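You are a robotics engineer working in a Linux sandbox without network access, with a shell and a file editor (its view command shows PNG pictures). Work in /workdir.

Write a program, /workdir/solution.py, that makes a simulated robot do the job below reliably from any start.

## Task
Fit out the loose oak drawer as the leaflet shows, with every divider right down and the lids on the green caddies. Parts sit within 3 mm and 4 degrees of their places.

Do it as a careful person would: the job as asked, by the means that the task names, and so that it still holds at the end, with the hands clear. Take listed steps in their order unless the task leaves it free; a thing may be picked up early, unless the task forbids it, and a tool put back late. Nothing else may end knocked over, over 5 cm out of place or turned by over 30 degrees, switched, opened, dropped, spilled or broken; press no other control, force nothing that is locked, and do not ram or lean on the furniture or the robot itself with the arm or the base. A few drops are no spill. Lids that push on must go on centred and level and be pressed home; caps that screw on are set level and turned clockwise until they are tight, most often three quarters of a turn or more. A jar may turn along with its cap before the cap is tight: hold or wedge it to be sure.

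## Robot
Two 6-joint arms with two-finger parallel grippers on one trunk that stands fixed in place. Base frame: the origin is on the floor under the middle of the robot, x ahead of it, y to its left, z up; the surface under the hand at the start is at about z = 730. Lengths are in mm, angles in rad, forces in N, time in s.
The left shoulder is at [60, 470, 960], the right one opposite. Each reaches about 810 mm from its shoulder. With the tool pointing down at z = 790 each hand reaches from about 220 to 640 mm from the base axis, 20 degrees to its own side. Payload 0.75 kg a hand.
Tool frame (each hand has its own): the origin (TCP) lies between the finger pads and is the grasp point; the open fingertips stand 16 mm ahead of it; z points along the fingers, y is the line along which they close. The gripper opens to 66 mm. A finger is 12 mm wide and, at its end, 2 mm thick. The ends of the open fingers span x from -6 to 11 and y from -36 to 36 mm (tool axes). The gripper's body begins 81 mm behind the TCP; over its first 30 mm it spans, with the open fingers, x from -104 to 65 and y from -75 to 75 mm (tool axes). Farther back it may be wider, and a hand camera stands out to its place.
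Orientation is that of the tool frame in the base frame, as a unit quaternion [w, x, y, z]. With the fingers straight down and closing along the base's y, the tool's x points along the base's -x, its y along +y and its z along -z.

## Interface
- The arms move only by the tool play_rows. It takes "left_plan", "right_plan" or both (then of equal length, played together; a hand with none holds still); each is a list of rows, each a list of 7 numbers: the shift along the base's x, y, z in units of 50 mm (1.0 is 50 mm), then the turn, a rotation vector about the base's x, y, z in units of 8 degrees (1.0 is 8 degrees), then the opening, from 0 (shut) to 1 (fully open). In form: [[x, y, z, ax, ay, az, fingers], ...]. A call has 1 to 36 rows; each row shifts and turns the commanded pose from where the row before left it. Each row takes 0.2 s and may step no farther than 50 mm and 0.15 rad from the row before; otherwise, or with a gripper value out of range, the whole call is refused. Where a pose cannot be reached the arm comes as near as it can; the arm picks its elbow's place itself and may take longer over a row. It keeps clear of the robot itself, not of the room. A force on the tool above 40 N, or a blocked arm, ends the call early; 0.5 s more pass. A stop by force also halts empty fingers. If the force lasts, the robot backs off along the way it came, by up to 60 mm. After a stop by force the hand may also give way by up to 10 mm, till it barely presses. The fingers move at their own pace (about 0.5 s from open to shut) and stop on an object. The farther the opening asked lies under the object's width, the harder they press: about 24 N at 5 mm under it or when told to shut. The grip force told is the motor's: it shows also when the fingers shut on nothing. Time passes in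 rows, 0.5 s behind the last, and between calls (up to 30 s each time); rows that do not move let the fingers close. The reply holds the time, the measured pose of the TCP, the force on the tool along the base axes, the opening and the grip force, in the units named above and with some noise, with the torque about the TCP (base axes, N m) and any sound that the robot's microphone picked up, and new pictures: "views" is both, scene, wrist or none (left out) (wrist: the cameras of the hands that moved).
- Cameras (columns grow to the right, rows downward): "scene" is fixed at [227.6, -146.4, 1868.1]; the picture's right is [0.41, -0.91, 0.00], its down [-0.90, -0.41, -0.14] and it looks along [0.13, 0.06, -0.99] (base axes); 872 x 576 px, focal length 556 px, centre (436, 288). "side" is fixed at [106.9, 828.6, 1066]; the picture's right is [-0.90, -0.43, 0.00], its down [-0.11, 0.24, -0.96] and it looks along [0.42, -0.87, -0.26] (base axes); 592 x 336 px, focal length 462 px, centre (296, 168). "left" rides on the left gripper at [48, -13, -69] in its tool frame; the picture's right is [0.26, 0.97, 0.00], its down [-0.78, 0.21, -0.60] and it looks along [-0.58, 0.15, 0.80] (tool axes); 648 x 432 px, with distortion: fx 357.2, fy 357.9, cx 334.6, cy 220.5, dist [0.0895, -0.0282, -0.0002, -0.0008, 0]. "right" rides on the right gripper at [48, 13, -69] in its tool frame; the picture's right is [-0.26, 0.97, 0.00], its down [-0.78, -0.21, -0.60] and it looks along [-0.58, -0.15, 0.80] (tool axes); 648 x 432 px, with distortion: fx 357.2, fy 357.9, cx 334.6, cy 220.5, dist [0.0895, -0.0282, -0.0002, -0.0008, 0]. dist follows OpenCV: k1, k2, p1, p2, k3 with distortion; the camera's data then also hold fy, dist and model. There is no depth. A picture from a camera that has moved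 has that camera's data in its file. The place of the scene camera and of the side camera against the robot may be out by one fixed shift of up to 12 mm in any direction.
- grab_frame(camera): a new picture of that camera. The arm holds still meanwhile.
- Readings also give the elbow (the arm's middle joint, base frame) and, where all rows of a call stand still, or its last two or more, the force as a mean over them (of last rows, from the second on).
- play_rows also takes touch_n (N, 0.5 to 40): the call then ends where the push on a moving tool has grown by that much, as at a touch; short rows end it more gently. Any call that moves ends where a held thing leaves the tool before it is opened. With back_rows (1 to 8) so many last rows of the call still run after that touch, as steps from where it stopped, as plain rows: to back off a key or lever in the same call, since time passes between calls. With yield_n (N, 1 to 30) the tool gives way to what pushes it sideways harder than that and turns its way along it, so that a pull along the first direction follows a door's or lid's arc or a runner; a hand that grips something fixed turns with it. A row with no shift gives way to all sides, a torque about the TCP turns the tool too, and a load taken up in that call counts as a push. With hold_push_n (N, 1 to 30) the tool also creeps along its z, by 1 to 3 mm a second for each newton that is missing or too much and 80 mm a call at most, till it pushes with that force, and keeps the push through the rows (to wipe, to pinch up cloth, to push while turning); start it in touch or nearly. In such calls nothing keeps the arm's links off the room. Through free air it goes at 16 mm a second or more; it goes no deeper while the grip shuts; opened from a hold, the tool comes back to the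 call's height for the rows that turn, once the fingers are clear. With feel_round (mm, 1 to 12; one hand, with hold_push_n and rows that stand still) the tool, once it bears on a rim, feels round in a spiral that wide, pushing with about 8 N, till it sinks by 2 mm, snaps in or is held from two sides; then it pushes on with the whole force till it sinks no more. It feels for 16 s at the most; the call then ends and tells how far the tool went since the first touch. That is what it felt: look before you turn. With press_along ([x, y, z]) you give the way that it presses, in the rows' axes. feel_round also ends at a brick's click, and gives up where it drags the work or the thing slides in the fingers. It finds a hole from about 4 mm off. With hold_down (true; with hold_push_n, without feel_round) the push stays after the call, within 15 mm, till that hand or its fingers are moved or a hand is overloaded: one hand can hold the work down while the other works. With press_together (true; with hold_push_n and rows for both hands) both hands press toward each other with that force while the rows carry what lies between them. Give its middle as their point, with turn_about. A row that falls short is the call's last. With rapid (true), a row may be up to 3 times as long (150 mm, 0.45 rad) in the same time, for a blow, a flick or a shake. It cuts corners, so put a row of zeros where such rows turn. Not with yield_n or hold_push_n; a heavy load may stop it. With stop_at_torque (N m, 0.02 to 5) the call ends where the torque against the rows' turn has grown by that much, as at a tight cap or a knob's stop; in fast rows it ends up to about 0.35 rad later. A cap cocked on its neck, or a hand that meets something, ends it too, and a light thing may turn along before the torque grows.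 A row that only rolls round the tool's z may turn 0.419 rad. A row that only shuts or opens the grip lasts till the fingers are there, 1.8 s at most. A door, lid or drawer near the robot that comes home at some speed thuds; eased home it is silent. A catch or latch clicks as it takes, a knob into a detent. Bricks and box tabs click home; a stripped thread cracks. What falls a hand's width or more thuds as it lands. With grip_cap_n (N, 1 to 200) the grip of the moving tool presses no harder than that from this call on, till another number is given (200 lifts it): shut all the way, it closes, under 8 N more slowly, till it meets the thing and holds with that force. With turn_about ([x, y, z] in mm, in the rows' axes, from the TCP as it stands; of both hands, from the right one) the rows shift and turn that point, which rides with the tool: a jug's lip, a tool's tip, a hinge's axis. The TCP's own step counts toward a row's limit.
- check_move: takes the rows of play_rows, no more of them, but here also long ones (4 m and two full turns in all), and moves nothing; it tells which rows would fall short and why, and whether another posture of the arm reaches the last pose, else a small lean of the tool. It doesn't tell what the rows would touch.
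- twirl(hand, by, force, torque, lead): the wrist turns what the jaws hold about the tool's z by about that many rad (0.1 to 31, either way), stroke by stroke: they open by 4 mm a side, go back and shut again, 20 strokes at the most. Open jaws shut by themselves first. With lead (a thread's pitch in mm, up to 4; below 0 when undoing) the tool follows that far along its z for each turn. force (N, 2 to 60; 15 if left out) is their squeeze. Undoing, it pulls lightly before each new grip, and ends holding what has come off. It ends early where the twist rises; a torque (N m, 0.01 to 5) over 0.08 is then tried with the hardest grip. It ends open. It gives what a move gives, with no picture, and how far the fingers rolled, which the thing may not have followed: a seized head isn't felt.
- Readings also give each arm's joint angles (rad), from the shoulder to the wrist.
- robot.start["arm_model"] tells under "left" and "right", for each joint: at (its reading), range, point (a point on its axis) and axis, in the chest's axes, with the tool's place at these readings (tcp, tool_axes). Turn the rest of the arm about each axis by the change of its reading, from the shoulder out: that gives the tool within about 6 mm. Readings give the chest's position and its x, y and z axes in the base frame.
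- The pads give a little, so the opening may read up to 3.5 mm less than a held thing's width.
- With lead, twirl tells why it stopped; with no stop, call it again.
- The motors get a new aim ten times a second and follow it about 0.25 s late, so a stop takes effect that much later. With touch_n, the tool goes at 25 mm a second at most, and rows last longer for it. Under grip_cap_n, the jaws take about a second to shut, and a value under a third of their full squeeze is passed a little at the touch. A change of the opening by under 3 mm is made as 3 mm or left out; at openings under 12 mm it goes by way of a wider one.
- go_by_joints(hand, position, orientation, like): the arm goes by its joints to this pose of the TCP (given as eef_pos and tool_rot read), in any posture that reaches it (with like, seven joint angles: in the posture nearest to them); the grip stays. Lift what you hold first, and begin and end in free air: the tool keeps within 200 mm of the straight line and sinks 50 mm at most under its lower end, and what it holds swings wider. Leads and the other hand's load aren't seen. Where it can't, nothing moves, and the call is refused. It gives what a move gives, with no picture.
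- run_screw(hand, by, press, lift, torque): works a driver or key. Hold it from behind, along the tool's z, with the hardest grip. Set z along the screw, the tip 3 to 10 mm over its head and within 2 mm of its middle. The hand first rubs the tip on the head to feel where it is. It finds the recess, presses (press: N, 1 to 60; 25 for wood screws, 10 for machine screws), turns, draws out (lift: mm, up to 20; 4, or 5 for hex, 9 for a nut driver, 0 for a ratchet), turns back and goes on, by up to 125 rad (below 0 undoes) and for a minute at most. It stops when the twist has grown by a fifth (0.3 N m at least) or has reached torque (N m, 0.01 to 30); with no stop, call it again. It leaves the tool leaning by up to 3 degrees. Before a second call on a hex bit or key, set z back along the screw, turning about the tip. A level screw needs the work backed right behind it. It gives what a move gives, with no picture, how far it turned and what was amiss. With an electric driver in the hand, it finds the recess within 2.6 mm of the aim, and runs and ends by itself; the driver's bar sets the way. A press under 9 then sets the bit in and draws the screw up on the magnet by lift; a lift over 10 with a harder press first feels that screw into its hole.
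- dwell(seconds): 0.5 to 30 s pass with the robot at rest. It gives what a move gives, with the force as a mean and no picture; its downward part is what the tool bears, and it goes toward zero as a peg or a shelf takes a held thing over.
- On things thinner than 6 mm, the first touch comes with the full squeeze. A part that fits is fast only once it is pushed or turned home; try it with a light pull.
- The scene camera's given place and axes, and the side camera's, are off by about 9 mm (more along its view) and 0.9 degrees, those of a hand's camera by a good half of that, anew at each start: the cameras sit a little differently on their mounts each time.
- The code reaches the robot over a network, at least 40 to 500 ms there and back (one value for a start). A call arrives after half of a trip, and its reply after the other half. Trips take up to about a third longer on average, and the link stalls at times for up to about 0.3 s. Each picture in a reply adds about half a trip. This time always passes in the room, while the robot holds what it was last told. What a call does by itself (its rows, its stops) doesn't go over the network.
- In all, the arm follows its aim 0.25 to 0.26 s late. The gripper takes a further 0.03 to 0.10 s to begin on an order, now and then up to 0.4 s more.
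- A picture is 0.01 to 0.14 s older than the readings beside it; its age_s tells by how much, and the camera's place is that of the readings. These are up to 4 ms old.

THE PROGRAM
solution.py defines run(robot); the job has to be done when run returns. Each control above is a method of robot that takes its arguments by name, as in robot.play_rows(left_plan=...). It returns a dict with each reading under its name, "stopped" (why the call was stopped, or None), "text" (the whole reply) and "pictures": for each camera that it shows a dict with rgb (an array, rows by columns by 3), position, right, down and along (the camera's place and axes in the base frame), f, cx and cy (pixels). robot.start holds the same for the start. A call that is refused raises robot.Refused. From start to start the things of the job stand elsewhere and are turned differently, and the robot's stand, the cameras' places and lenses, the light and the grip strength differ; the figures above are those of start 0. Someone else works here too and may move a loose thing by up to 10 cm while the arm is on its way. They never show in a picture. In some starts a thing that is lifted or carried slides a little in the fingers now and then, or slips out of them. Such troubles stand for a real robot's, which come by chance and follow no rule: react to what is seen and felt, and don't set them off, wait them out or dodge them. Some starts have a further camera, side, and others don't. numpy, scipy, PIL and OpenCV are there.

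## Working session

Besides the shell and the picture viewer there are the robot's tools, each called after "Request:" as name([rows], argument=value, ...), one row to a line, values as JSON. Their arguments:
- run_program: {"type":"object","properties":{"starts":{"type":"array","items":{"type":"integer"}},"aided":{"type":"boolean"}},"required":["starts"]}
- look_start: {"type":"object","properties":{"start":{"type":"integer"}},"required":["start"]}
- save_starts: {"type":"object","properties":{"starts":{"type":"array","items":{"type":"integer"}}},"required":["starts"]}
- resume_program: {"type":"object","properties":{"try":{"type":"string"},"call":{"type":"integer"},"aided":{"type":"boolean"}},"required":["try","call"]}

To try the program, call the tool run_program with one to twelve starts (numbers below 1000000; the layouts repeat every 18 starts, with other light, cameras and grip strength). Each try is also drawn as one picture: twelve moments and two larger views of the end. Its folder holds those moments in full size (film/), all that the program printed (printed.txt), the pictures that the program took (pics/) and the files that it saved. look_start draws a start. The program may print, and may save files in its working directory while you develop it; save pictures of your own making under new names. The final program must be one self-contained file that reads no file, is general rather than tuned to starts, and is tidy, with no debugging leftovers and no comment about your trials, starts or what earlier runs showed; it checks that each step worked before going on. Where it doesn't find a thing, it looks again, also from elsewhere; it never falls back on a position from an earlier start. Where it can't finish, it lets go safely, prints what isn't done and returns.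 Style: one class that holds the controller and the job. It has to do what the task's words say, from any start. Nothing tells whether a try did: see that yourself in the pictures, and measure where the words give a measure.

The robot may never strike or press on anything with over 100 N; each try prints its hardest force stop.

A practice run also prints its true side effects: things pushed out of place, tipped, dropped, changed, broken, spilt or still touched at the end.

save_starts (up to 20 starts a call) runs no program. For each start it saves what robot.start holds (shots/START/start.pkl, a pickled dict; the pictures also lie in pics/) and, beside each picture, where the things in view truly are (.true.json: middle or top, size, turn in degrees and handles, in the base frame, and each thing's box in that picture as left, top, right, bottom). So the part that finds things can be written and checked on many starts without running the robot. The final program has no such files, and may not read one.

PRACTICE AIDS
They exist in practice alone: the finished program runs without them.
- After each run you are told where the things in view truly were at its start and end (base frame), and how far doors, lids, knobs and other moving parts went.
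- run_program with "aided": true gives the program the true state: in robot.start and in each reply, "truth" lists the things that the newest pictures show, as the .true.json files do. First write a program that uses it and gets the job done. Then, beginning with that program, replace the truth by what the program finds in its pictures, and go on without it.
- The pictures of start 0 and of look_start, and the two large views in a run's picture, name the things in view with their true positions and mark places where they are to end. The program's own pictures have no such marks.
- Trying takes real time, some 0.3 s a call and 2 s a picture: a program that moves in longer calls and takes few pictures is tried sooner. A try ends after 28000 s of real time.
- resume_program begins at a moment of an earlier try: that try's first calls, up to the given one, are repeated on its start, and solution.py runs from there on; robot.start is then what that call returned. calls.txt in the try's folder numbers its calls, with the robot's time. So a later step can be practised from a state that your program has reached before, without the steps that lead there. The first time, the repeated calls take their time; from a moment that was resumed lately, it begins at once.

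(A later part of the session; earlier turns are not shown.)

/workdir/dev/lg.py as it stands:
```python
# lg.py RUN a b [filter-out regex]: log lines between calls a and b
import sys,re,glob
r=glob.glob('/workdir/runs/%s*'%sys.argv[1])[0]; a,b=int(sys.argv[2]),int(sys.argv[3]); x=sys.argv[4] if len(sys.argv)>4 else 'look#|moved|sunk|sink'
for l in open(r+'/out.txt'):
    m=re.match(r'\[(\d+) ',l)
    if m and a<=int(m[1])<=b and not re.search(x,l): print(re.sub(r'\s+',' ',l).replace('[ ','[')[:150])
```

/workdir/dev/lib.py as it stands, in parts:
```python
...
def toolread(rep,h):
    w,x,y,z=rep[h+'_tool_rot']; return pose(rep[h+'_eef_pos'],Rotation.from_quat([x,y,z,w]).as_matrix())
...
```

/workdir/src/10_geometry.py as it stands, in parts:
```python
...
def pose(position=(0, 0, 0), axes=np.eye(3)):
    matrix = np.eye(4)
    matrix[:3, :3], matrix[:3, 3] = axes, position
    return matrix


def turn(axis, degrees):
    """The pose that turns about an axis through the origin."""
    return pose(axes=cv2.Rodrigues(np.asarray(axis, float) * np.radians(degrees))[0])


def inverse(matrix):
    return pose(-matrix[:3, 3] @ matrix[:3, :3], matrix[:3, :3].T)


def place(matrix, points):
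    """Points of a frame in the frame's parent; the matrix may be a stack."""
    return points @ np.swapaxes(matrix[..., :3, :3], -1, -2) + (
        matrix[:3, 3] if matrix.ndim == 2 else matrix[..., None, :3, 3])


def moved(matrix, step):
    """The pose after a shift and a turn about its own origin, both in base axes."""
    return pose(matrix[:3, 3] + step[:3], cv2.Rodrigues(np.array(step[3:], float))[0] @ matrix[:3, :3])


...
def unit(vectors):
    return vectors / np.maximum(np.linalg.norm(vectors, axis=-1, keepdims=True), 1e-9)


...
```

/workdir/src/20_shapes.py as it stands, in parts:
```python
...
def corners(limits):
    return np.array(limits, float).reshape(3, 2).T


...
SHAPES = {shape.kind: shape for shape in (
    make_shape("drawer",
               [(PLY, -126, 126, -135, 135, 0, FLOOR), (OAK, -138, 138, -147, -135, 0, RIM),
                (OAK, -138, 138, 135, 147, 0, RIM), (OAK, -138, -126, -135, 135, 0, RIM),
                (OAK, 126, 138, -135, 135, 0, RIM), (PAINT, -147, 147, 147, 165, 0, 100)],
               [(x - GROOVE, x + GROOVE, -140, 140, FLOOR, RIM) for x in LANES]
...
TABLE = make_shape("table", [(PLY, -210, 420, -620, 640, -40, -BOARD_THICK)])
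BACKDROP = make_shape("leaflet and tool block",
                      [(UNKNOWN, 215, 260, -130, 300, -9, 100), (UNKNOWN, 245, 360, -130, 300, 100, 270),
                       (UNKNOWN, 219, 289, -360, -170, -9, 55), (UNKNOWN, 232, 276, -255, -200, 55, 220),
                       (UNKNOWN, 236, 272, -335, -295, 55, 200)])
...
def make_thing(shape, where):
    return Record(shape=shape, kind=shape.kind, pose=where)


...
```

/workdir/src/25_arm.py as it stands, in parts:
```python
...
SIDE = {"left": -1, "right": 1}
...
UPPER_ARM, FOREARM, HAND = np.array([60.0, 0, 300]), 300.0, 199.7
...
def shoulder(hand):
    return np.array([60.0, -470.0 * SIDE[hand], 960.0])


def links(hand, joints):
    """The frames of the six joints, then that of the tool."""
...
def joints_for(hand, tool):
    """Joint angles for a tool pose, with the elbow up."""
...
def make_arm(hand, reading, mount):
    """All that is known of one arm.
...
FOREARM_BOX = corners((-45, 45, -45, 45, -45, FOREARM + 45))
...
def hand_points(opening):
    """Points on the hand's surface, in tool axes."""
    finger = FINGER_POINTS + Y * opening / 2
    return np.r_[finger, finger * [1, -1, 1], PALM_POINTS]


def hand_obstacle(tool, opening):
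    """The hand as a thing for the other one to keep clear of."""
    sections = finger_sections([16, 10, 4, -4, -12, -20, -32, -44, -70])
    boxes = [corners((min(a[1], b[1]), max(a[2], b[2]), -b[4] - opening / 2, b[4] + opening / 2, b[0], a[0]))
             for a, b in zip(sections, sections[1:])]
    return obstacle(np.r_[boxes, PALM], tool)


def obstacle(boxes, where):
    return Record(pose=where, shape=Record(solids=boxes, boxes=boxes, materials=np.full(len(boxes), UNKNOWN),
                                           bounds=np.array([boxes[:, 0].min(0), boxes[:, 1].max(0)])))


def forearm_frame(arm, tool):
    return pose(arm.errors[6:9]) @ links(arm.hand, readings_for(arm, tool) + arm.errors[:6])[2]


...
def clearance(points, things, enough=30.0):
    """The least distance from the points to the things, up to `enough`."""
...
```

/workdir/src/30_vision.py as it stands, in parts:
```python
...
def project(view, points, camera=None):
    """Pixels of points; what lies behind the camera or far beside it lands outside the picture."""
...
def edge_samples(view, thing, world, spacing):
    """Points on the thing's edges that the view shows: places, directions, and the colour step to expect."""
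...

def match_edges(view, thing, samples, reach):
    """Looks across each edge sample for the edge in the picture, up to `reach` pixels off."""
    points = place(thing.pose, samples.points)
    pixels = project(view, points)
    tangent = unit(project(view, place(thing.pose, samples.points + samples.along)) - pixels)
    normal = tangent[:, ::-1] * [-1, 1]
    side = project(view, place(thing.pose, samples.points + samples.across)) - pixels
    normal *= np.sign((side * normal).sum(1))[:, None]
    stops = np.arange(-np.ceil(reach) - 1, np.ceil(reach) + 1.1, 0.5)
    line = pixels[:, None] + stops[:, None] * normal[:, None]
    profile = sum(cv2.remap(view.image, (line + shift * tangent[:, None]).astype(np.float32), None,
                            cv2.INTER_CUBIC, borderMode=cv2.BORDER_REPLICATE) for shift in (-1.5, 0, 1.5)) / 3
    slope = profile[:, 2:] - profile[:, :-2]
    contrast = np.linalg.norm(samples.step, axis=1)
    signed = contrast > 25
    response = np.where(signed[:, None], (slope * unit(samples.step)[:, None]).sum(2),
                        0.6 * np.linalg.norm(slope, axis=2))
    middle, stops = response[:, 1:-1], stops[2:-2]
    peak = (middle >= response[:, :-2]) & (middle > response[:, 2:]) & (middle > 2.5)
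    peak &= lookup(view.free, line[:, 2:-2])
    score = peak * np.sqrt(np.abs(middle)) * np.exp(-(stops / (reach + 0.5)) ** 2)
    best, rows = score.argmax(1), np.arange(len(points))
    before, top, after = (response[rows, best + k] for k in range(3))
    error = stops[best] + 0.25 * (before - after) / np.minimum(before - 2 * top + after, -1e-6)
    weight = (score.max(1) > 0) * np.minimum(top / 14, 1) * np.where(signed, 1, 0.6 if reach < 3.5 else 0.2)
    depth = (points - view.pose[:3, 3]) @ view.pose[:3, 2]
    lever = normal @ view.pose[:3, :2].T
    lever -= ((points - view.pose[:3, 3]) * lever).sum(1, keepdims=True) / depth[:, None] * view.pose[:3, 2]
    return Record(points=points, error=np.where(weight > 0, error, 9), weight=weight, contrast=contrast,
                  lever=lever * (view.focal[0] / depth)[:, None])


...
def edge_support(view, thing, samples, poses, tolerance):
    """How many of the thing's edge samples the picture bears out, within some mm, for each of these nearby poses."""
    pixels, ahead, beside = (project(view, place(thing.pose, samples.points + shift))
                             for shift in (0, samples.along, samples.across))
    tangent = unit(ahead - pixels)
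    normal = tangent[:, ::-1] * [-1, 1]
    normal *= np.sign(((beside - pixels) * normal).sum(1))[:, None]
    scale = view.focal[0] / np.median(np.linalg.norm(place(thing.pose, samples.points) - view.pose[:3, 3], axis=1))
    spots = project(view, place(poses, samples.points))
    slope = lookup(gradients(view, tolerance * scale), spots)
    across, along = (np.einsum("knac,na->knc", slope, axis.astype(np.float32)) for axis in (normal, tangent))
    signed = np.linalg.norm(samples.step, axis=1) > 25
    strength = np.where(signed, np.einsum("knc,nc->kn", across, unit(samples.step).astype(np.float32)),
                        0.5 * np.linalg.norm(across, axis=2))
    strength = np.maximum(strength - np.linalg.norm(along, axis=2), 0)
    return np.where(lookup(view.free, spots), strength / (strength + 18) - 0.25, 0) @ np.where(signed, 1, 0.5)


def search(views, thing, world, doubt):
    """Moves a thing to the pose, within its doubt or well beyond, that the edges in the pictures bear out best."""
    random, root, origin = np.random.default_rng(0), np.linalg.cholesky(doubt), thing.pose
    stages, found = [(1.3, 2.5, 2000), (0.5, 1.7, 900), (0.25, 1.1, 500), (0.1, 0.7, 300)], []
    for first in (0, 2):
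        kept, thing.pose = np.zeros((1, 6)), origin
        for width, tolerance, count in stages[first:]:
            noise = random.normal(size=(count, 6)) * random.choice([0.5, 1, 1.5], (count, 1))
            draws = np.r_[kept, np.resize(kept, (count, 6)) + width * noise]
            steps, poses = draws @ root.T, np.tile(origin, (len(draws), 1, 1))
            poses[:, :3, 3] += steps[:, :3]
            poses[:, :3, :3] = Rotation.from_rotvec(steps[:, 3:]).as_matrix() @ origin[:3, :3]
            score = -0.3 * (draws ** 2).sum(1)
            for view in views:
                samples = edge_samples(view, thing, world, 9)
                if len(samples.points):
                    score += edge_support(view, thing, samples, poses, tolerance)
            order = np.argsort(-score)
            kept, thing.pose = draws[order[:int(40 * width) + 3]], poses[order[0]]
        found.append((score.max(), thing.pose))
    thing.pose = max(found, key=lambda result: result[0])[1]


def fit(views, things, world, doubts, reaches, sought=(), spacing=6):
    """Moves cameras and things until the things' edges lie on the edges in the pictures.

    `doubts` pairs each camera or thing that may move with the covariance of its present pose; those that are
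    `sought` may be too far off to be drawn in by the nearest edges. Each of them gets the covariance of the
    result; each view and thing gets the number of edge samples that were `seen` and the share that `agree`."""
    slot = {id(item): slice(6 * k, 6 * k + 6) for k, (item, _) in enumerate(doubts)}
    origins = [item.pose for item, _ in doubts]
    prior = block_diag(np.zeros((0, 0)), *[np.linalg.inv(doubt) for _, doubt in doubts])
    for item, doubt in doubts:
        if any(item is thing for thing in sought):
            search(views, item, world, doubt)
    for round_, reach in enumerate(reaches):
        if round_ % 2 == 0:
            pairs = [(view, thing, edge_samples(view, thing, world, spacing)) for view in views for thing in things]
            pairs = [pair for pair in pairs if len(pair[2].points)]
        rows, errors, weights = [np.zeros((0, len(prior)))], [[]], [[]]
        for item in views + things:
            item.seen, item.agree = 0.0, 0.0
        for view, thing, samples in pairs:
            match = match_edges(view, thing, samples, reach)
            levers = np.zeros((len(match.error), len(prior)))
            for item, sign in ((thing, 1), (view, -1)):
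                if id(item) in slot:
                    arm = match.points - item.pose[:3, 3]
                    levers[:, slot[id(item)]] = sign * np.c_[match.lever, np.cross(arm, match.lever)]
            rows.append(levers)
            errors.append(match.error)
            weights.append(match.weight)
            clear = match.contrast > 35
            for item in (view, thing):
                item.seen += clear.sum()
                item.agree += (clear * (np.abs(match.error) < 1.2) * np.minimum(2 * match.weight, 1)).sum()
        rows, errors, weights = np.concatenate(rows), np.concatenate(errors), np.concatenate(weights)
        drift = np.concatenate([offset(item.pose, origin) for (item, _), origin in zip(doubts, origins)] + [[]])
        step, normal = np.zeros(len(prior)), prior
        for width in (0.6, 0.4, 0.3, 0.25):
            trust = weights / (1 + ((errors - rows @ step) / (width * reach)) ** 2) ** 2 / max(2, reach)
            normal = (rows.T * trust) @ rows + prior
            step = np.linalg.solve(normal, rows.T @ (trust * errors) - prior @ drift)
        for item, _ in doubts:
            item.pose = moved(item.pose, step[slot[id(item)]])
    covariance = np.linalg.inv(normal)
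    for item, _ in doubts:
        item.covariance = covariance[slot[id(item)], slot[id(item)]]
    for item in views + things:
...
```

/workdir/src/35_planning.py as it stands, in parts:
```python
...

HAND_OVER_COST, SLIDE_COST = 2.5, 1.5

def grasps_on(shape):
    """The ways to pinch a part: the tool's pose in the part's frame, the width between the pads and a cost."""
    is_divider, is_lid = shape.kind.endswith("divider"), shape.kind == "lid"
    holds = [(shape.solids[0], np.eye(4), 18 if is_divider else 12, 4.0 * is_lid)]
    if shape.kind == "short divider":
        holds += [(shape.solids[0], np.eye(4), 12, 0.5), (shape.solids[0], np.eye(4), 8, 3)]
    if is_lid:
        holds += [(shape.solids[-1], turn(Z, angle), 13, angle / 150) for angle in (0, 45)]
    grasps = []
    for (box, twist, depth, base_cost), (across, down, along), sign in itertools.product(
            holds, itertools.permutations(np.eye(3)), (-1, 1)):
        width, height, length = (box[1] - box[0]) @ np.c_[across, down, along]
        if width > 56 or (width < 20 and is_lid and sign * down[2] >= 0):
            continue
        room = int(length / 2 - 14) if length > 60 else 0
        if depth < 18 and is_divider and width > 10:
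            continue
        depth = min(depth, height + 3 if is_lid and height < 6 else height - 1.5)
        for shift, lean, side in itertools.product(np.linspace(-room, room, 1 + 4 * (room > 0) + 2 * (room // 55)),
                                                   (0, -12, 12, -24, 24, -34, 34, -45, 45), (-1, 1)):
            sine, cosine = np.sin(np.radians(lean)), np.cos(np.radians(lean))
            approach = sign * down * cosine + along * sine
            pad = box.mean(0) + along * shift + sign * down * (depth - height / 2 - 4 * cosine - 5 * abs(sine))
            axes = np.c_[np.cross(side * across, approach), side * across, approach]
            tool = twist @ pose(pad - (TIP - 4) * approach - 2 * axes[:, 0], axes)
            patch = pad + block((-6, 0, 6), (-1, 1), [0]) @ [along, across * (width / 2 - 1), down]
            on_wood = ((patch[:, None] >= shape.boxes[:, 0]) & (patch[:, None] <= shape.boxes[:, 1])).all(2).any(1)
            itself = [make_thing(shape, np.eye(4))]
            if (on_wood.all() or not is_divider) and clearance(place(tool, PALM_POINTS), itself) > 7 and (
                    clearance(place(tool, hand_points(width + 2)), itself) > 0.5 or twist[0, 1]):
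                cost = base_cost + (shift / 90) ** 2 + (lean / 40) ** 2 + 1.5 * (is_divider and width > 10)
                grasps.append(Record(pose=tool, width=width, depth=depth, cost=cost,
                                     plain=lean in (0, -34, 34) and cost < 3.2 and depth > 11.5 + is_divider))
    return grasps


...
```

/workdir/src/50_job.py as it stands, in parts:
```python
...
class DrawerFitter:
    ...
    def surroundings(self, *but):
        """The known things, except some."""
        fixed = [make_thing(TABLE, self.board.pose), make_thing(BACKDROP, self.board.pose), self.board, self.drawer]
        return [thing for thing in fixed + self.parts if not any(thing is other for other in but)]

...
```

```bash
cd /workdir; cat > dev/t26.py <<'E'
exec(open('dev/lib.py').read())
import re,collections
D=[]; why=collections.Counter()
for s in (0,1):
    for h,T,t in pickle.load(open(f'runs/020_start{s}/chk.pkl','rb')):
        m=re.search(r'row (\d+): ([^;]*); short by ([\d.]+)',t)
        if not m: why['ok' if 'every row' in t else t[:50]]+=1; D.append((h,T,None,0)) if 'every row' in t else 0; continue
        why[m[2]]+=1
        if int(m[1])>2 and 'body' in m[2]: D.append((h,T,int(m[1]),float(m[3])))
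print(why)
rows=[]
for h,T,r,sh in D:
    if r is None: continue
    P=pose(-Z*(15*(r-2)-sh))@T; j=joints_for(h,P); L=links(h,j); m=np.array([1,-SIDE[h],1])
    pts=place(P,hand_points(66))*m; w=L[4][:3,3]*m
    rows.append(np.r_[P[:3,3]*m,w,np.linalg.norm(w-[60,470,960]),j[2],pts[pts[:,0].argmin()],np.degrees(np.arccos(-P[2,2]))])
rows=np.array(rows); pickle.dump(D,open('/tmp/D.pkl','wb'))
np.set_printoptions(precision=0); rows[:,7]*=100
print(len(rows)); o=np.argsort(rows[:,1]); print(rows[o][::5])
E
python3 dev/t26.py
```

```text
Counter({'ok': 539, "the arm would meet the robot's body": 436, 'joint 6 at its end (1 is at the shoulder)': 13, 'joint 5 at its end (1 is at the shoulder)': 7, "the arm can't take that pose from this posture": 5})
435
[[ 226. -115.  822. ...  -81.  891.   32.]
 [ 201.  -76.  858. ...    7. 1029.   44.]
 [ 157.  -53.  852. ...   -7.  917.   30.]
 ...
 [ 137.  592. 1009. ...  454. 1152.   42.]
 [ 156.  602.  836. ...  608.  909.   13.]
 [ 192.  608.  843. ...  636.  949.    0.]]
```

```bash
cd /workdir; cat >> dev/t26.py <<'E'
for r in rows[o][::7]: print(' '.join('%5d'%x for x in r))
E
sed -i 's/^print(len(rows)); o=np.argsort(rows\[:,1\]).*/o=np.argsort(rows[:,1])/' dev/t26.py; python3 dev/t26.py
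```

```text
Counter({'ok': 539, "the arm would meet the robot's body": 436, 'joint 6 at its end (1 is at the shoulder)': 13, 'joint 5 at its end (1 is at the shoulder)': 7, "the arm can't take that pose from this posture": 5})
  226  -115   822   197   -13   991   503   137   141   -81   890    32
  163   -62   863   119    69  1006   407   186    72    99   999    43
  157   -33   846   157   -33  1045   519   127    76   -14   951     0
  153   -19   844   153   -19  1043   505   136    72   -37   950     0
  163    -7   843   161   142   974   343   213    82    54   931    48
  192    -3   843   192    -3  1042   498   140   119     0   931     0
  144    10   844   144    10  1043   474   153    72    -4   932     0
  134    19   844   134    19  1043   464   159    53     1   950     0
  199    31   858   102   -72   998   545   109    58  -103   981    45
  202    47   844   202    47  1043   453   164   119    44   950     0
  145    60   845   145    60  1044   427   177    74    75   933     0
  228    70   840   107    22   991   450   166    52    14   978    40
  153    73   860    80    15  1036   461   160    24    11  1041    27
  178    87   845   178    87  1044   408   185    95    90   951     0
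  216    97   833   216    97  1032   410   185   137   125   939     0
  219   107   793   219   107   992   397   190   146   101   881     0
  193   121   834   193   121  1033   380   198   122   134   922     0
  237   128   812   166     3   950   478   151   114    15   971    46
  169   139   860   297    97  1007   444   169   136   157   871    42
  203   149   828   163   198  1017   296   231   116   181   893    18
  149   164   844   142   278  1008   213   261    64   239   917    34
  221   169   821   221   169  1020   346   212   141   151   927     0
  214   173   838   214   173  1037   342   213   137   144   944     0
  137   182   845   137   182  1044   309   226    58   157   951     0
  158   188   845   158   188  1044   309   226    87   174   933     0
  190   197   825   290   232   994   333   217   152   193   829    32
  176   212   844   176   212  1043   294   232   100   245   950     0
  202   224   845   202   224  1044   296   231   121   246   951     0
  169   233   844   169   233  1043   274   240    87   220   950     0
  236   243   827   123   285   985   197   267    72   307   975    37
  240   253   789   152   273   966   217   260   105   304   968    26
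  195   257   844   194   320  1033   214   261   123   295   923    18
  214   275   796   244   258   992   282   237   153   256   868     9
  221   284   824   221   284  1023   253   247   137   284   930     0
  223   292   805   223   292  1004   245   250   147   258   911     0
  132   302   844   132   302  1043   201   266    60   344   950     0
  209   309   847   156   329  1038   187   270   101   313   926    16
  231   314   758   231   314   957   231   255   162   336   846     0
  163   320   889   123   421  1056   125   292    72   445  1060    32
  148   332   846   148   332  1045   184   271    64   262   934     0
  146   343   846   146   343  1045   175   275    66   320   952     0
  312   352   746   165   349   881   178   274   117   374   866    47
  162   369   896   162   369  1095   197   267    74   307  1030     0
  198   379   856   198   379  1055   190   269   115   365   962     0
  177   389   870   184   294  1045   231   255   108   373   936    28
  159   396   922   112   456  1106   156   281    66   489  1111    22
  139   402   939   217   510  1088   207   264    95   482   997    41
  142   422   916   142   422  1115   182   272    69   423  1004     0
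  182   441   916   166   487  1109   184   271    95   486  1007    14
  230   457   811   230   457  1010   178   274   152   486   917     0
  137   461   960   137   461  1159   214   261    55   462  1066     0
  138   468   942   251   412  1096   242   251   116   451  1034    39
  232   483   789   232   483   988   175   275   159   483   877     0
  214   498   864   214   498  1063   188   270   131   498   970     0
  159   510   935    99   509  1125   174   275    49   485  1135    17
  211   531   837   211   531  1036   180   273   134   564   943     0
  250   541   759   226   540   957   180   273   168   529   837     7
  243   554   781   243   554   980   202   265   161   571   887     0
  165   564   844   165   564  1043   164   278    83   562   950     0
  241   578   784   241   578   983   212   262   158   583   890     0
  136   592  1009    71   475  1157   198   267    19   454  1152    41
  159   603   818   124   608  1014   162   279    59   606   907    10
  192   617   824   166   671  1014   234   254    99   665   908    17
```

View /workdir/start0/pics/000_side.png

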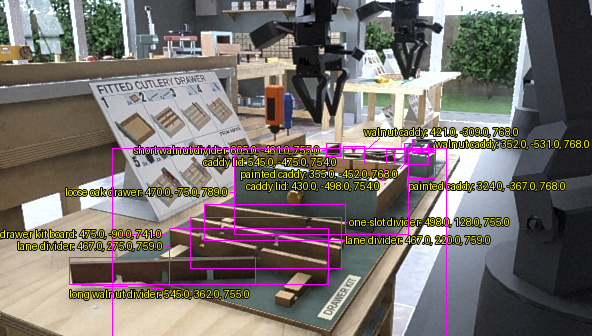

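```bash
cd /workdir; cat > dev/t27.py <<'E'
exec(open('dev/lib.py').read())
D=pickle.load(open('/tmp/D.pkl','rb'))
B=obstacle(np.array([corners(l) for l in ((-300,205,-700,700,0,826),(-60,185,350,590,0,900),(-60,185,-590,-350,0,900))]),np.eye(4))
bad=[];ok=[]
for h,T,r,sh in D:
    def f(P): return clearance(place(P,hand_points(66)),[B],60),np.linalg.norm(P[:3,3]-HAND*P[:3,2]-shoulder(h)),P[0,3],P[1,3]*-SIDE[h],P[2,3],np.degrees(np.arccos(-P[2,2])),joints_for(h,P)[2]*100
    if r: bad.append(f(pose(-Z*(15*(r-2)-sh))@T))
    else: ok.append(f(pose(-Z*270)@T))
bad=np.array(bad);ok=np.array(ok)
m=(bad[:,0]>2)&(bad[:,1]>235)
for r in bad[m][np.argsort(-bad[m,1])]: print(' '.join('%5d'%x for x in r))
print(((ok[:,0]<2)).mean(),(ok[:,1]<280).mean())
E
python3 dev/t27.py
```

```text
    3   545   199    31   858    45   109
    3   544   149  -104   862    35   110
    2   536   151  -100   848    41   116
    2   529   170   -94   849    18   121
    3   519   157   -33   846     0   127
    2   513   207    24   844    10   131
    3   511   145   -46   848     6   132
    3   509   134   -27   845     0   133
    4   508   151   -22   846     0   135
    3   503   138   -53   850    11   137
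    4   499   133   -16   846     0   139
    3   493   168    -3   845     0   143
    4   490   133    -7   846     0   145
    3   489   130    72   846    34   145
    4   485   157     1   846     0   147
    4   481   141   133   853    44   150
    3   479   161   -62   864    38   151
    3   478   148    27   854    40   152
    4   475   136   127   863    37   153
    4   471   152    15   846     0   155
    2   466   199   -14   846    13   158
    2   463   163    27   862    41   159
    3   461   153    73   860    27   160
    3   451   203    50   845     0   165
    2   449   131   -64   855    28   166
    3   447   156   -52   852    29   167
    3   444   200   -76   858    43   169
    3   438   201    -3   847    24   172
    2   435   133   169   864    41   173
    3   432   203    70   845     0   174
    3   431   195    69   845     0   175
    3   427   145    60   845     0   177
    2   424   135   113   847    25   178
    3   420   168    73   846     1   180
    4   420   137    65   846     0   180
    3   415   144   158   859    27   182
    3   408   178    87   845     0   185
    4   405   190   162   844    20   187
    4   404   183    94   846     0   187
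    4   396   149    93   846     0   191
    3   394   162    98   845     0   192
    3   390   162   115   851    31   193
    3   386   152   104   845     0   195
    2   378   200   227   840    28   199
    2   369   157    71   853    16   202
    2   357   157    76   852    16   207
    3   356   165   148   852    38   207
    4   349   163   146   846     0   210
    2   344   196   178   844     3   212
    2   344   164   192   846    12   213
    2   333   190   197   825    32   217
    3   331   134   168   851    17   218
    3   328   150   166   845     0   219
    2   323   166   169   845     2   221
    4   317   206   201   846     0   223
    3   316   190   194   845     0   223
    2   312   151   225   850    28   225
    4   310   170   192   846     0   226
    3   309   158   188   845     0   226
    3   309   137   182   845     0   226
    3   303   131   187   845     0   228
    3   296   202   224   845     0   231
    3   286   152   167   860    30   235
    3   279   145   217   845     0   237
    2   272   135   181   849    14   240
    4   264   179   215   854    30   243
    2   254   197   177   835    29   247
    4   253   147   233   849    32   247
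    2   253   197   303   852    14   247
    3   250   157   207   865    44   248
    3   249   181   176   856    23   249
    4   248   180   270   846     0   249
    2   247   148   205   857    44   249
   12   242   142   484   947    42   251
   13   242   138   468   942    39   251
    4   240   179   235   853    11   252
0.2560296846011132 0.2727272727272727
```

```bash
cd /workdir; python3 - <<'E'
import re
def sub(f,a,b,n=1):
    s=open(f).read(); assert s.count(a)>=1,(f,a); open(f,'w').write(s.replace(a,b) if n==0 else s.replace(a,b,n))
# body keep-out
sub('src/25_arm.py','''def forearm_frame(''','''TRUNK = obstacle(np.array([corners(limits) for limits in ((-300, 216, -700, 700, 0, 838), (-60, 190, 345, 595, 0, 1010),
                                                          (-60, 190, -595, -345, 0, 1010))]), np.eye(4))


def forearm_frame(''')
sub('src/50_job.py','''        fixed = [make_thing(TABLE, self.board.pose), make_thing(BACKDROP, self.board.pose), self.board, self.drawer]
        return [thing for thing in fixed + self.parts if not any(thing is other for other in but)]''',
'''        fixed = [TRUNK, make_thing(TABLE, self.board.pose), make_thing(BACKDROP, self.board.pose), self.board]
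        return [thing for thing in fixed + [self.drawer] + self.parts if not any(thing is other for other in but)]''')
# heavy tailed prior
sub('src/30_vision.py','''random, root, origin = np.random.default_rng(0), np.linalg.cholesky(doubt), thing.pose''','''random, root, origin = np.random.default_rng(0), 3 * np.linalg.cholesky(doubt), thing.pose''')
sub('src/30_vision.py','''    """Moves a thing to the pose, within its doubt or well beyond, that''','''    """Moves a thing to the pose, within its doubt or far beyond, that''')
sub('src/30_vision.py','''    `sought` may be too far off to be drawn in by the nearest edges. Each of them gets the covariance of the
    result; each view and thing gets the number of edge samples that were `seen` and the share that `agree`."""''',
'''    `sought` may also have been knocked much farther. Each of them gets the covariance of the result; each
    view and thing gets the number of edge samples that were `seen` and the share that `agree`."""''')
sub('src/30_vision.py','''    prior = block_diag(np.zeros((0, 0)), *[np.linalg.inv(doubt) for _, doubt in doubts])
    for item, doubt in doubts:
        if any(item is thing for thing in sought):
            search(views, item, world, doubt)
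''','''    firmness = block_diag(np.zeros((0, 0)), *[np.linalg.inv(doubt) for _, doubt in doubts])
    for item, doubt in doubts:
        if any(item is thing for thing in sought):
            search(views, item, world, doubt)
''')
sub('src/30_vision.py','''[np.zeros((0, len(prior)))], [[]], [[]]''','''[np.zeros((0, len(firmness)))], [[]], [[]]''')
sub('src/30_vision.py','''np.zeros((len(match.error), len(prior)))''','''np.zeros((len(match.error), len(firmness)))''')
sub('src/30_vision.py','''        step, normal = np.zeros(len(prior)), prior
        for width in (0.6, 0.4, 0.3, 0.25):
''','''        step = np.zeros(len(firmness))
        for width in (0.6, 0.4, 0.3, 0.25):
            prior = firmness.copy()
            for own in (slot[id(thing)] for thing in sought):
                prior[own, own] *= min(10 / (4 + (drift + step)[own] @ firmness[own, own] @ (drift + step)[own]), 1)
''')
sub('src/30_vision.py','''def match_edges(''','''def edge_levers(view, points, normal):
    """By how many pixels edge points move along their normals in the picture, for a mm along each base axis."""
    depth = (points - view.pose[:3, 3]) @ view.pose[:3, 2]
    lever = normal @ view.pose[:3, :2].T
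    lever -= ((points - view.pose[:3, 3]) * lever).sum(1, keepdims=True) / depth[:, None] * view.pose[:3, 2]
    return lever * (view.focal[0] / depth)[:, None]


def edge_normals(view, thing, samples):
    """The pixels of edge samples, and the directions across the edges in the picture."""
    pixels, ahead, beside = (project(view, place(thing.pose, samples.points + shift))
                             for shift in (0, samples.along, samples.across))
    normal = unit(ahead - pixels)[:, ::-1] * [-1, 1]
    return pixels, normal * np.sign(((beside - pixels) * normal).sum(1))[:, None]


def information(view, thing, world):
    """How firmly the view would fix the thing's pose: the inverse of a covariance."""
    samples = edge_samples(view, thing, world, 9)
    points = place(thing.pose, samples.points)
    lever = edge_levers(view, points, edge_normals(view, thing, samples)[1])
    rows = np.c_[lever, np.cross(points - thing.pose[:3, 3], lever)]
    crowd = (np.abs(samples.along @ samples.along.T) > 0.9).sum(1)
    return (rows.T * np.clip(np.linalg.norm(samples.step, axis=1) / 60, 0.3, 1) / (1 + crowd / 8)) @ rows


def match_edges(''')
sub('src/30_vision.py','''    pixels = project(view, points)
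    tangent = unit(project(view, place(thing.pose, samples.points + samples.along)) - pixels)
    normal = tangent[:, ::-1] * [-1, 1]
    side = project(view, place(thing.pose, samples.points + samples.across)) - pixels
    normal *= np.sign((side * normal).sum(1))[:, None]
''','''    pixels, normal = edge_normals(view, thing, samples)
    tangent = normal[:, ::-1] * [-1, 1]
''')
sub('src/30_vision.py','''    depth = (points - view.pose[:3, 3]) @ view.pose[:3, 2]
    lever = normal @ view.pose[:3, :2].T
    lever -= ((points - view.pose[:3, 3]) * lever).sum(1, keepdims=True) / depth[:, None] * view.pose[:3, 2]
    return Record(points=points, error=np.where(weight > 0, error, 9), weight=weight, contrast=contrast,
                  lever=lever * (view.focal[0] / depth)[:, None])''','''    return Record(points=points, error=np.where(weight > 0, error, 9), weight=weight, contrast=contrast,
                  lever=edge_levers(view, points, normal))''')
sub('src/30_vision.py','''    pixels, ahead, beside = (project(view, place(thing.pose, samples.points + shift))
                             for shift in (0, samples.along, samples.across))
    tangent = unit(ahead - pixels)
    normal = tangent[:, ::-1] * [-1, 1]
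    normal *= np.sign(((beside - pixels) * normal).sum(1))[:, None]
    scale =''','''    normal = edge_normals(view, thing, samples)[1]
    tangent = normal[:, ::-1] * [-1, 1]
    scale =''')
# wall grasps
sub('src/35_planning.py','''    grasps = []
    for (box''','''    if shape.kind.endswith("caddy"):
        holds += [(corners((-27, 27, 22, 27, -29, 29)), turn(Z, angle), 18, WALL_COST) for angle in (0, 90, 180, 270)]
    grasps, itself = [], [obstacle(shape.boxes, np.eye(4))]
    for (box''')
sub('src/35_planning.py','''        if width > 56 or (width < 20 and is_lid and sign * down[2] >= 0):''','''        from_top = not is_divider and (box != shape.solids[0]).any()
        if width > (20 if from_top else 56) or (sign * down[2] >= 0 and (from_top or is_lid and width < 20)):''')
sub('src/35_planning.py','''            itself = [make_thing(shape, np.eye(4))]
''','')
sub('src/35_planning.py','''itself) > 0.5 or twist[0, 1]):''','''itself) > 0.5 or is_lid and twist[0, 1]):''')
sub('src/35_planning.py','HAND_OVER_COST, SLIDE_COST = 2.5, 1.5','HAND_OVER_COST, SLIDE_COST, WALL_COST = 2.5, 2.5, 0.3')
E
cat > /tmp/a.py <<'E'
exec(open('dev/lib.py').read())
import collections
for k in ('lid','green caddy','short divider','lane divider'):
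    g=grasps_on(SHAPES[k]); print(k,len(g),collections.Counter((x.width,x.depth) for x in g))
E
python3 /tmp/a.py; cat dev/t25.py; cat dev/fake.py
```

```text
lid 216 Counter({(np.float64(54.0), 12): 72, (np.float64(54.0), np.float64(8.0)): 72, (np.float64(15.0), 13): 72})
green caddy 176 Counter({(np.float64(54.0), 12): 144, (np.float64(5.0), 18): 32})
short divider 702 Counter({(np.float64(8.0), 8): 198, (np.float64(8.0), 18): 180, (np.float64(8.0), 12): 180, (np.float64(32.0), np.float64(6.5)): 144})
lane divider 551 Counter({(np.float64(8.0), 18): 301, (np.float64(32.0), np.float64(6.5)): 250})
exec(open('dev/lib.py').read())
import time
show=[int(a) for a in sys.argv[2:]]; ims=[]; N=0
for c in pickle.load(open('cases/%s.pkl'%sys.argv[1],'rb')):
    if not c['doubts'] or (show and c['call'] not in show): continue
    i,d=c['doubts'][0]; H=[T for T,j in c['held'].values() if j==i]
    if not H: continue
    W,V,world=load_case(c); p=W[i]; dr=W[1]; old=p.pose
    d=carried(spread((3,1,4),(.7,4,.7)),H[0]@pose(10*Z),p.pose[:3,3]); t0=time.time()
    for v in V: balance(v,world)
    fit(V,[W[0],dr,p],world,[(dr,spread((4,4,.1),(.04,.04,1.2))),(p,d)]+[(v,v.doubt) for v in V],(6,4,3,2,1.5,1.5),[dr,p])
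    T=from_truth(c['truth']); td=[t for t in T if t.kind=='drawer']; tp=[t for t in T if t.kind==p.kind]
    if not td or not tp: continue
    tp=min(tp,key=lambda t:np.linalg.norm(t.pose[:3,3]-p.pose[:3,3]))
    e=(inverse(dr.pose)@p.pose)[:3,3]-(inverse(td[0].pose)@tp.pose)[:3,3]; tl=np.degrees(np.arccos(abs(p.pose[2,2])))
    bad=np.abs(e).max()>1.8 or abs(tl-tp.tilt)>2
    N+=1
    if bad or show: print('%d %s %.2f/%d'%(c['call'],p.kind[:4],p.agree,p.seen),e.round(1),'%.1f/%d'%(tl,tp.tilt),'BAD' if bad else '',end=' | ')
    if show: ims+=[draw(v,[dr,p],world,1.2,str(c['call'])) for v in V]
print(N,'%.2fs'%(time.time()-t0))
if show: save(tile(ims,2))
# kinematic stand-in (no contacts) to catch plain bugs offline: python3 dev/fake.py LAYOUT
import sys,os,pickle,json
exec(compile(open('/workdir/solution.py').read(),'solution.py','exec'))
class Fake:
    class Refused(Exception): pass
    def __init__(s,n):
        s.start=pickle.load(open(f'/workdir/shots/{n}/start.pkl','rb')); s.tr=json.load(open(f'/workdir/shots/{n}/pics/000_scene.true.json'))['things']
        s.start['truth']=s.tr; s.T=from_truth(s.tr); s.t=0; s.a={}; s.rng=np.random.default_rng(n)
        s.T.append(make_thing(TABLE,[t for t in s.T if t.kind=='board'][0].pose))
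        for h in SIDE:
            w,*xyz=s.start[h+'_tool_rot']; T=pose(s.start[h+'_eef_pos'],Rotation.from_quat([*xyz,w]).as_matrix())
            a=make_arm(h,T,inverse(T)@make_view(s.start['pictures'][h]).pose); a.cmd=T; a.w=66.; a.errors=s.rng.normal(size=15)*np.r_[[.015]*6,[3]*6,[.005]*3]; s.a[h]=a
    def reply(s):
        r=dict(time=s.t,stopped=None,text='')
        for h,a in s.a.items():
            T=links(h,a.joints)[-1]; x,y,z,w=Rotation.from_matrix(T[:3,:3]).as_quat()
            r.update({h+'_eef_pos':T[:3,3].round(1),h+'_tool_rot':np.round([w,x,y,z],3),h+'_gripper_width':a.w,h+'_wrist_force':np.zeros(3),h+'_grasp_force':0})
        return r
    def play_rows(s,**kw):
        for h,a in s.a.items():
            rows=kw.get(h+'_plan',[]); assert len(rows)<=36
            for r in rows:
                assert np.linalg.norm(r[:3])<=1 and np.linalg.norm(r[3:6])*8<=8.59 and 0<=r[6]<=1,r
                a.cmd=moved(a.cmd,np.array(r[:6])*np.repeat([50,np.radians(8)],3)); q=joints_for(h,a.cmd); s.t+=.2
                assert np.abs(links(h,q)[-1]-a.cmd).max()<.1,'unreachable'
                a.joints=np.clip(a.joints,q-a.play,q+a.play); T=tool_at(a,a.joints); w=r[6]*66
                if a.held and w>a.w+1:
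                    o=s.a[OTHER[h]]
                    if o.held is a.held: o.grip=inverse(tool_at(o,o.joints))@a.held.pose
                    a.held=None
                if not a.held:
                    a.w=w
                    for t in s.T if w<1 else []:
                        if t.kind in('board','table'): continue
                        if clearance(place(T,block([2],np.linspace(-25,25,26),[13])),[t])==0:
                            P=place(inverse(T)@t.pose,skin(t.shape.solids,3)); P=P[(abs(P[:,0]-2)<5)&(abs(P[:,2]-11)<5)&(abs(P[:,1])<35),1]
                            a.held=t; a.grip=pose(-Y*(P.max()+P.min())/2)@inverse(T)@t.pose; a.w=np.ptp(P)-1; break
                if a.held and s.a[OTHER[h]].held is not a.held:
                    old=a.held.pose; a.held.pose=T@a.grip
                    if a.held.kind=='drawer':
                        d=offset(a.held.pose,old); a.held.pose=pose([d[0],d[1],0])@old
                        for t in s.T:
                            if t is not a.held and t.kind not in('board','table') and (abs(place(inverse(old),t.pose[:3,3]))<[135,135,90]).all(): t.pose=pose([d[0],d[1],0])@t.pose
        s.t+=.5; r=s.reply()
        if kw.get('views')=='wrist': r['pictures']={h:s.grab_frame(h)['pictures'][h] for h in s.a if h+'_plan' in kw}
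        return r
    def grab_frame(s,camera):
        p=dict(s.start['pictures'][camera]); v=make_view(p); a=s.a.get(camera)
        if a:
            C=links(camera,a.joints)[-1]@a.mount; p.update(position=C[:3,3],right=C[:3,0],down=C[:3,1],along=C[:3,2]); v.pose=camera_at(a,tool_at(a,a.joints))
        px=pixel_grid(v,1); im=np.concatenate([render(v,s.T,c)[0] for c in np.array_split(px,8)]).reshape(v.rgb.shape)
        for b in s.a.values(): cover(v,arm_hulls(b,tool_at(b,b.joints),b.w)[:2 if b is a else 9],0)
        im[~v.free]=30; p['rgb']=cv2.GaussianBlur(im,(0,0),.7).astype(np.uint8)
        return dict(pictures={camera:p},stopped=None,text='',truth=s.tr)
STATE=None
os.makedirs('/workdir/fake',exist_ok=True); os.chdir('/workdir/fake')
run(Fake(int(sys.argv[1])))
```

```bash
cd /workdir; cat > /tmp/a.py <<'E'
exec(open('dev/lib.py').read())
st,c=pickle.load(open('runs/019_start2/calls.pkl','rb'))
q=c[-1][2]; p=c[-2][2]
A={h:make_arm(h,toolread(q,h),np.eye(4)) for h in SIDE}
L=toolread(q,'left'); R=toolread(q,'right')
print(L,R,toolread(p,'right')[:3,3],len(c[-1][1]['right_plan']))
ob=[hand_obstacle(L,7),obstacle(FOREARM_BOX[None],forearm_frame(A['left'],L))]
pts=place(R,hand_points(66)); print([clearance(pts,[o],99) for o in ob])
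d=[clearance(x[None],ob,99) for x in pts]; i=np.argmin(d); print(hand_points(66)[i],place(inverse(L),pts[i]))
T=toolread(p,'right')
for r in c[-1][1]['right_plan']:
    T=moved(T,np.array(r[:6])*np.repeat([50,np.radians(8)],3)); print(T[:3,3].round(),round(clearance(place(T,hand_points(66)),ob,99)),end='; ')
E
python3 /tmp/a.py; python3 dev/lg.py 019_start2 85 99 'look#|moved'
```

```text
[[ -0.1    0.99  -0.03 350.5 ]
 [  0.99   0.1   -0.06  44.7 ]
 [ -0.06  -0.03  -1.   856.3 ]
 [  0.     0.     0.     1.  ]] [[ -0.48  -0.88   0.02 357.7 ]
 [ -0.86   0.47   0.21 -36.4 ]
 [ -0.19   0.08  -0.98 962.6 ]
 [  0.     0.     0.     1.  ]] [384.4 -24.9 944.3] 16
[np.float64(0.0), np.float64(0.0)]
[-106.      8.   -103.33] [ -26.76   40.98 -228.43]
[371. -17. 956.] 0; [368. -22. 975.] 0; [366. -28. 994.] 0; [ 363.  -33. 1014.] 4; [ 360.  -38. 1033.] 15; [ 358.  -40. 1026.] 12; [ 319.  -31. 1040.] 24; [ 281.  -25. 1054.] 34; [ 245.  -24. 1068.] 64; [ 210.  -25. 1081.] 88; [ 176.  -30. 1095.] 99; [ 179.  -24. 1080.] 98; [ 183.  -21. 1061.] 83; [ 188.  -17. 1042.] 69; [ 192.  -14. 1023.] 55; [ 197.  -10. 1003.] 45; [88 t242] DONE lane divider est [0.7 -0.1 -1. -0. -0.4 0. ] TRUE [0. -0.5 0. ] yaw 0.0 tilt 0.0 
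[88 t242] PLAN lane divider [-65. 0.] cost 0.0 slide 0 (('left', 85),) [417. 425. 759.] lean 0 cpu 0.3 
[97 t263] PUT lane divider left 
[99 t272] Traceback (most recent call last): 
[99 t272] end, real 297 s, cpu 25 s 
```

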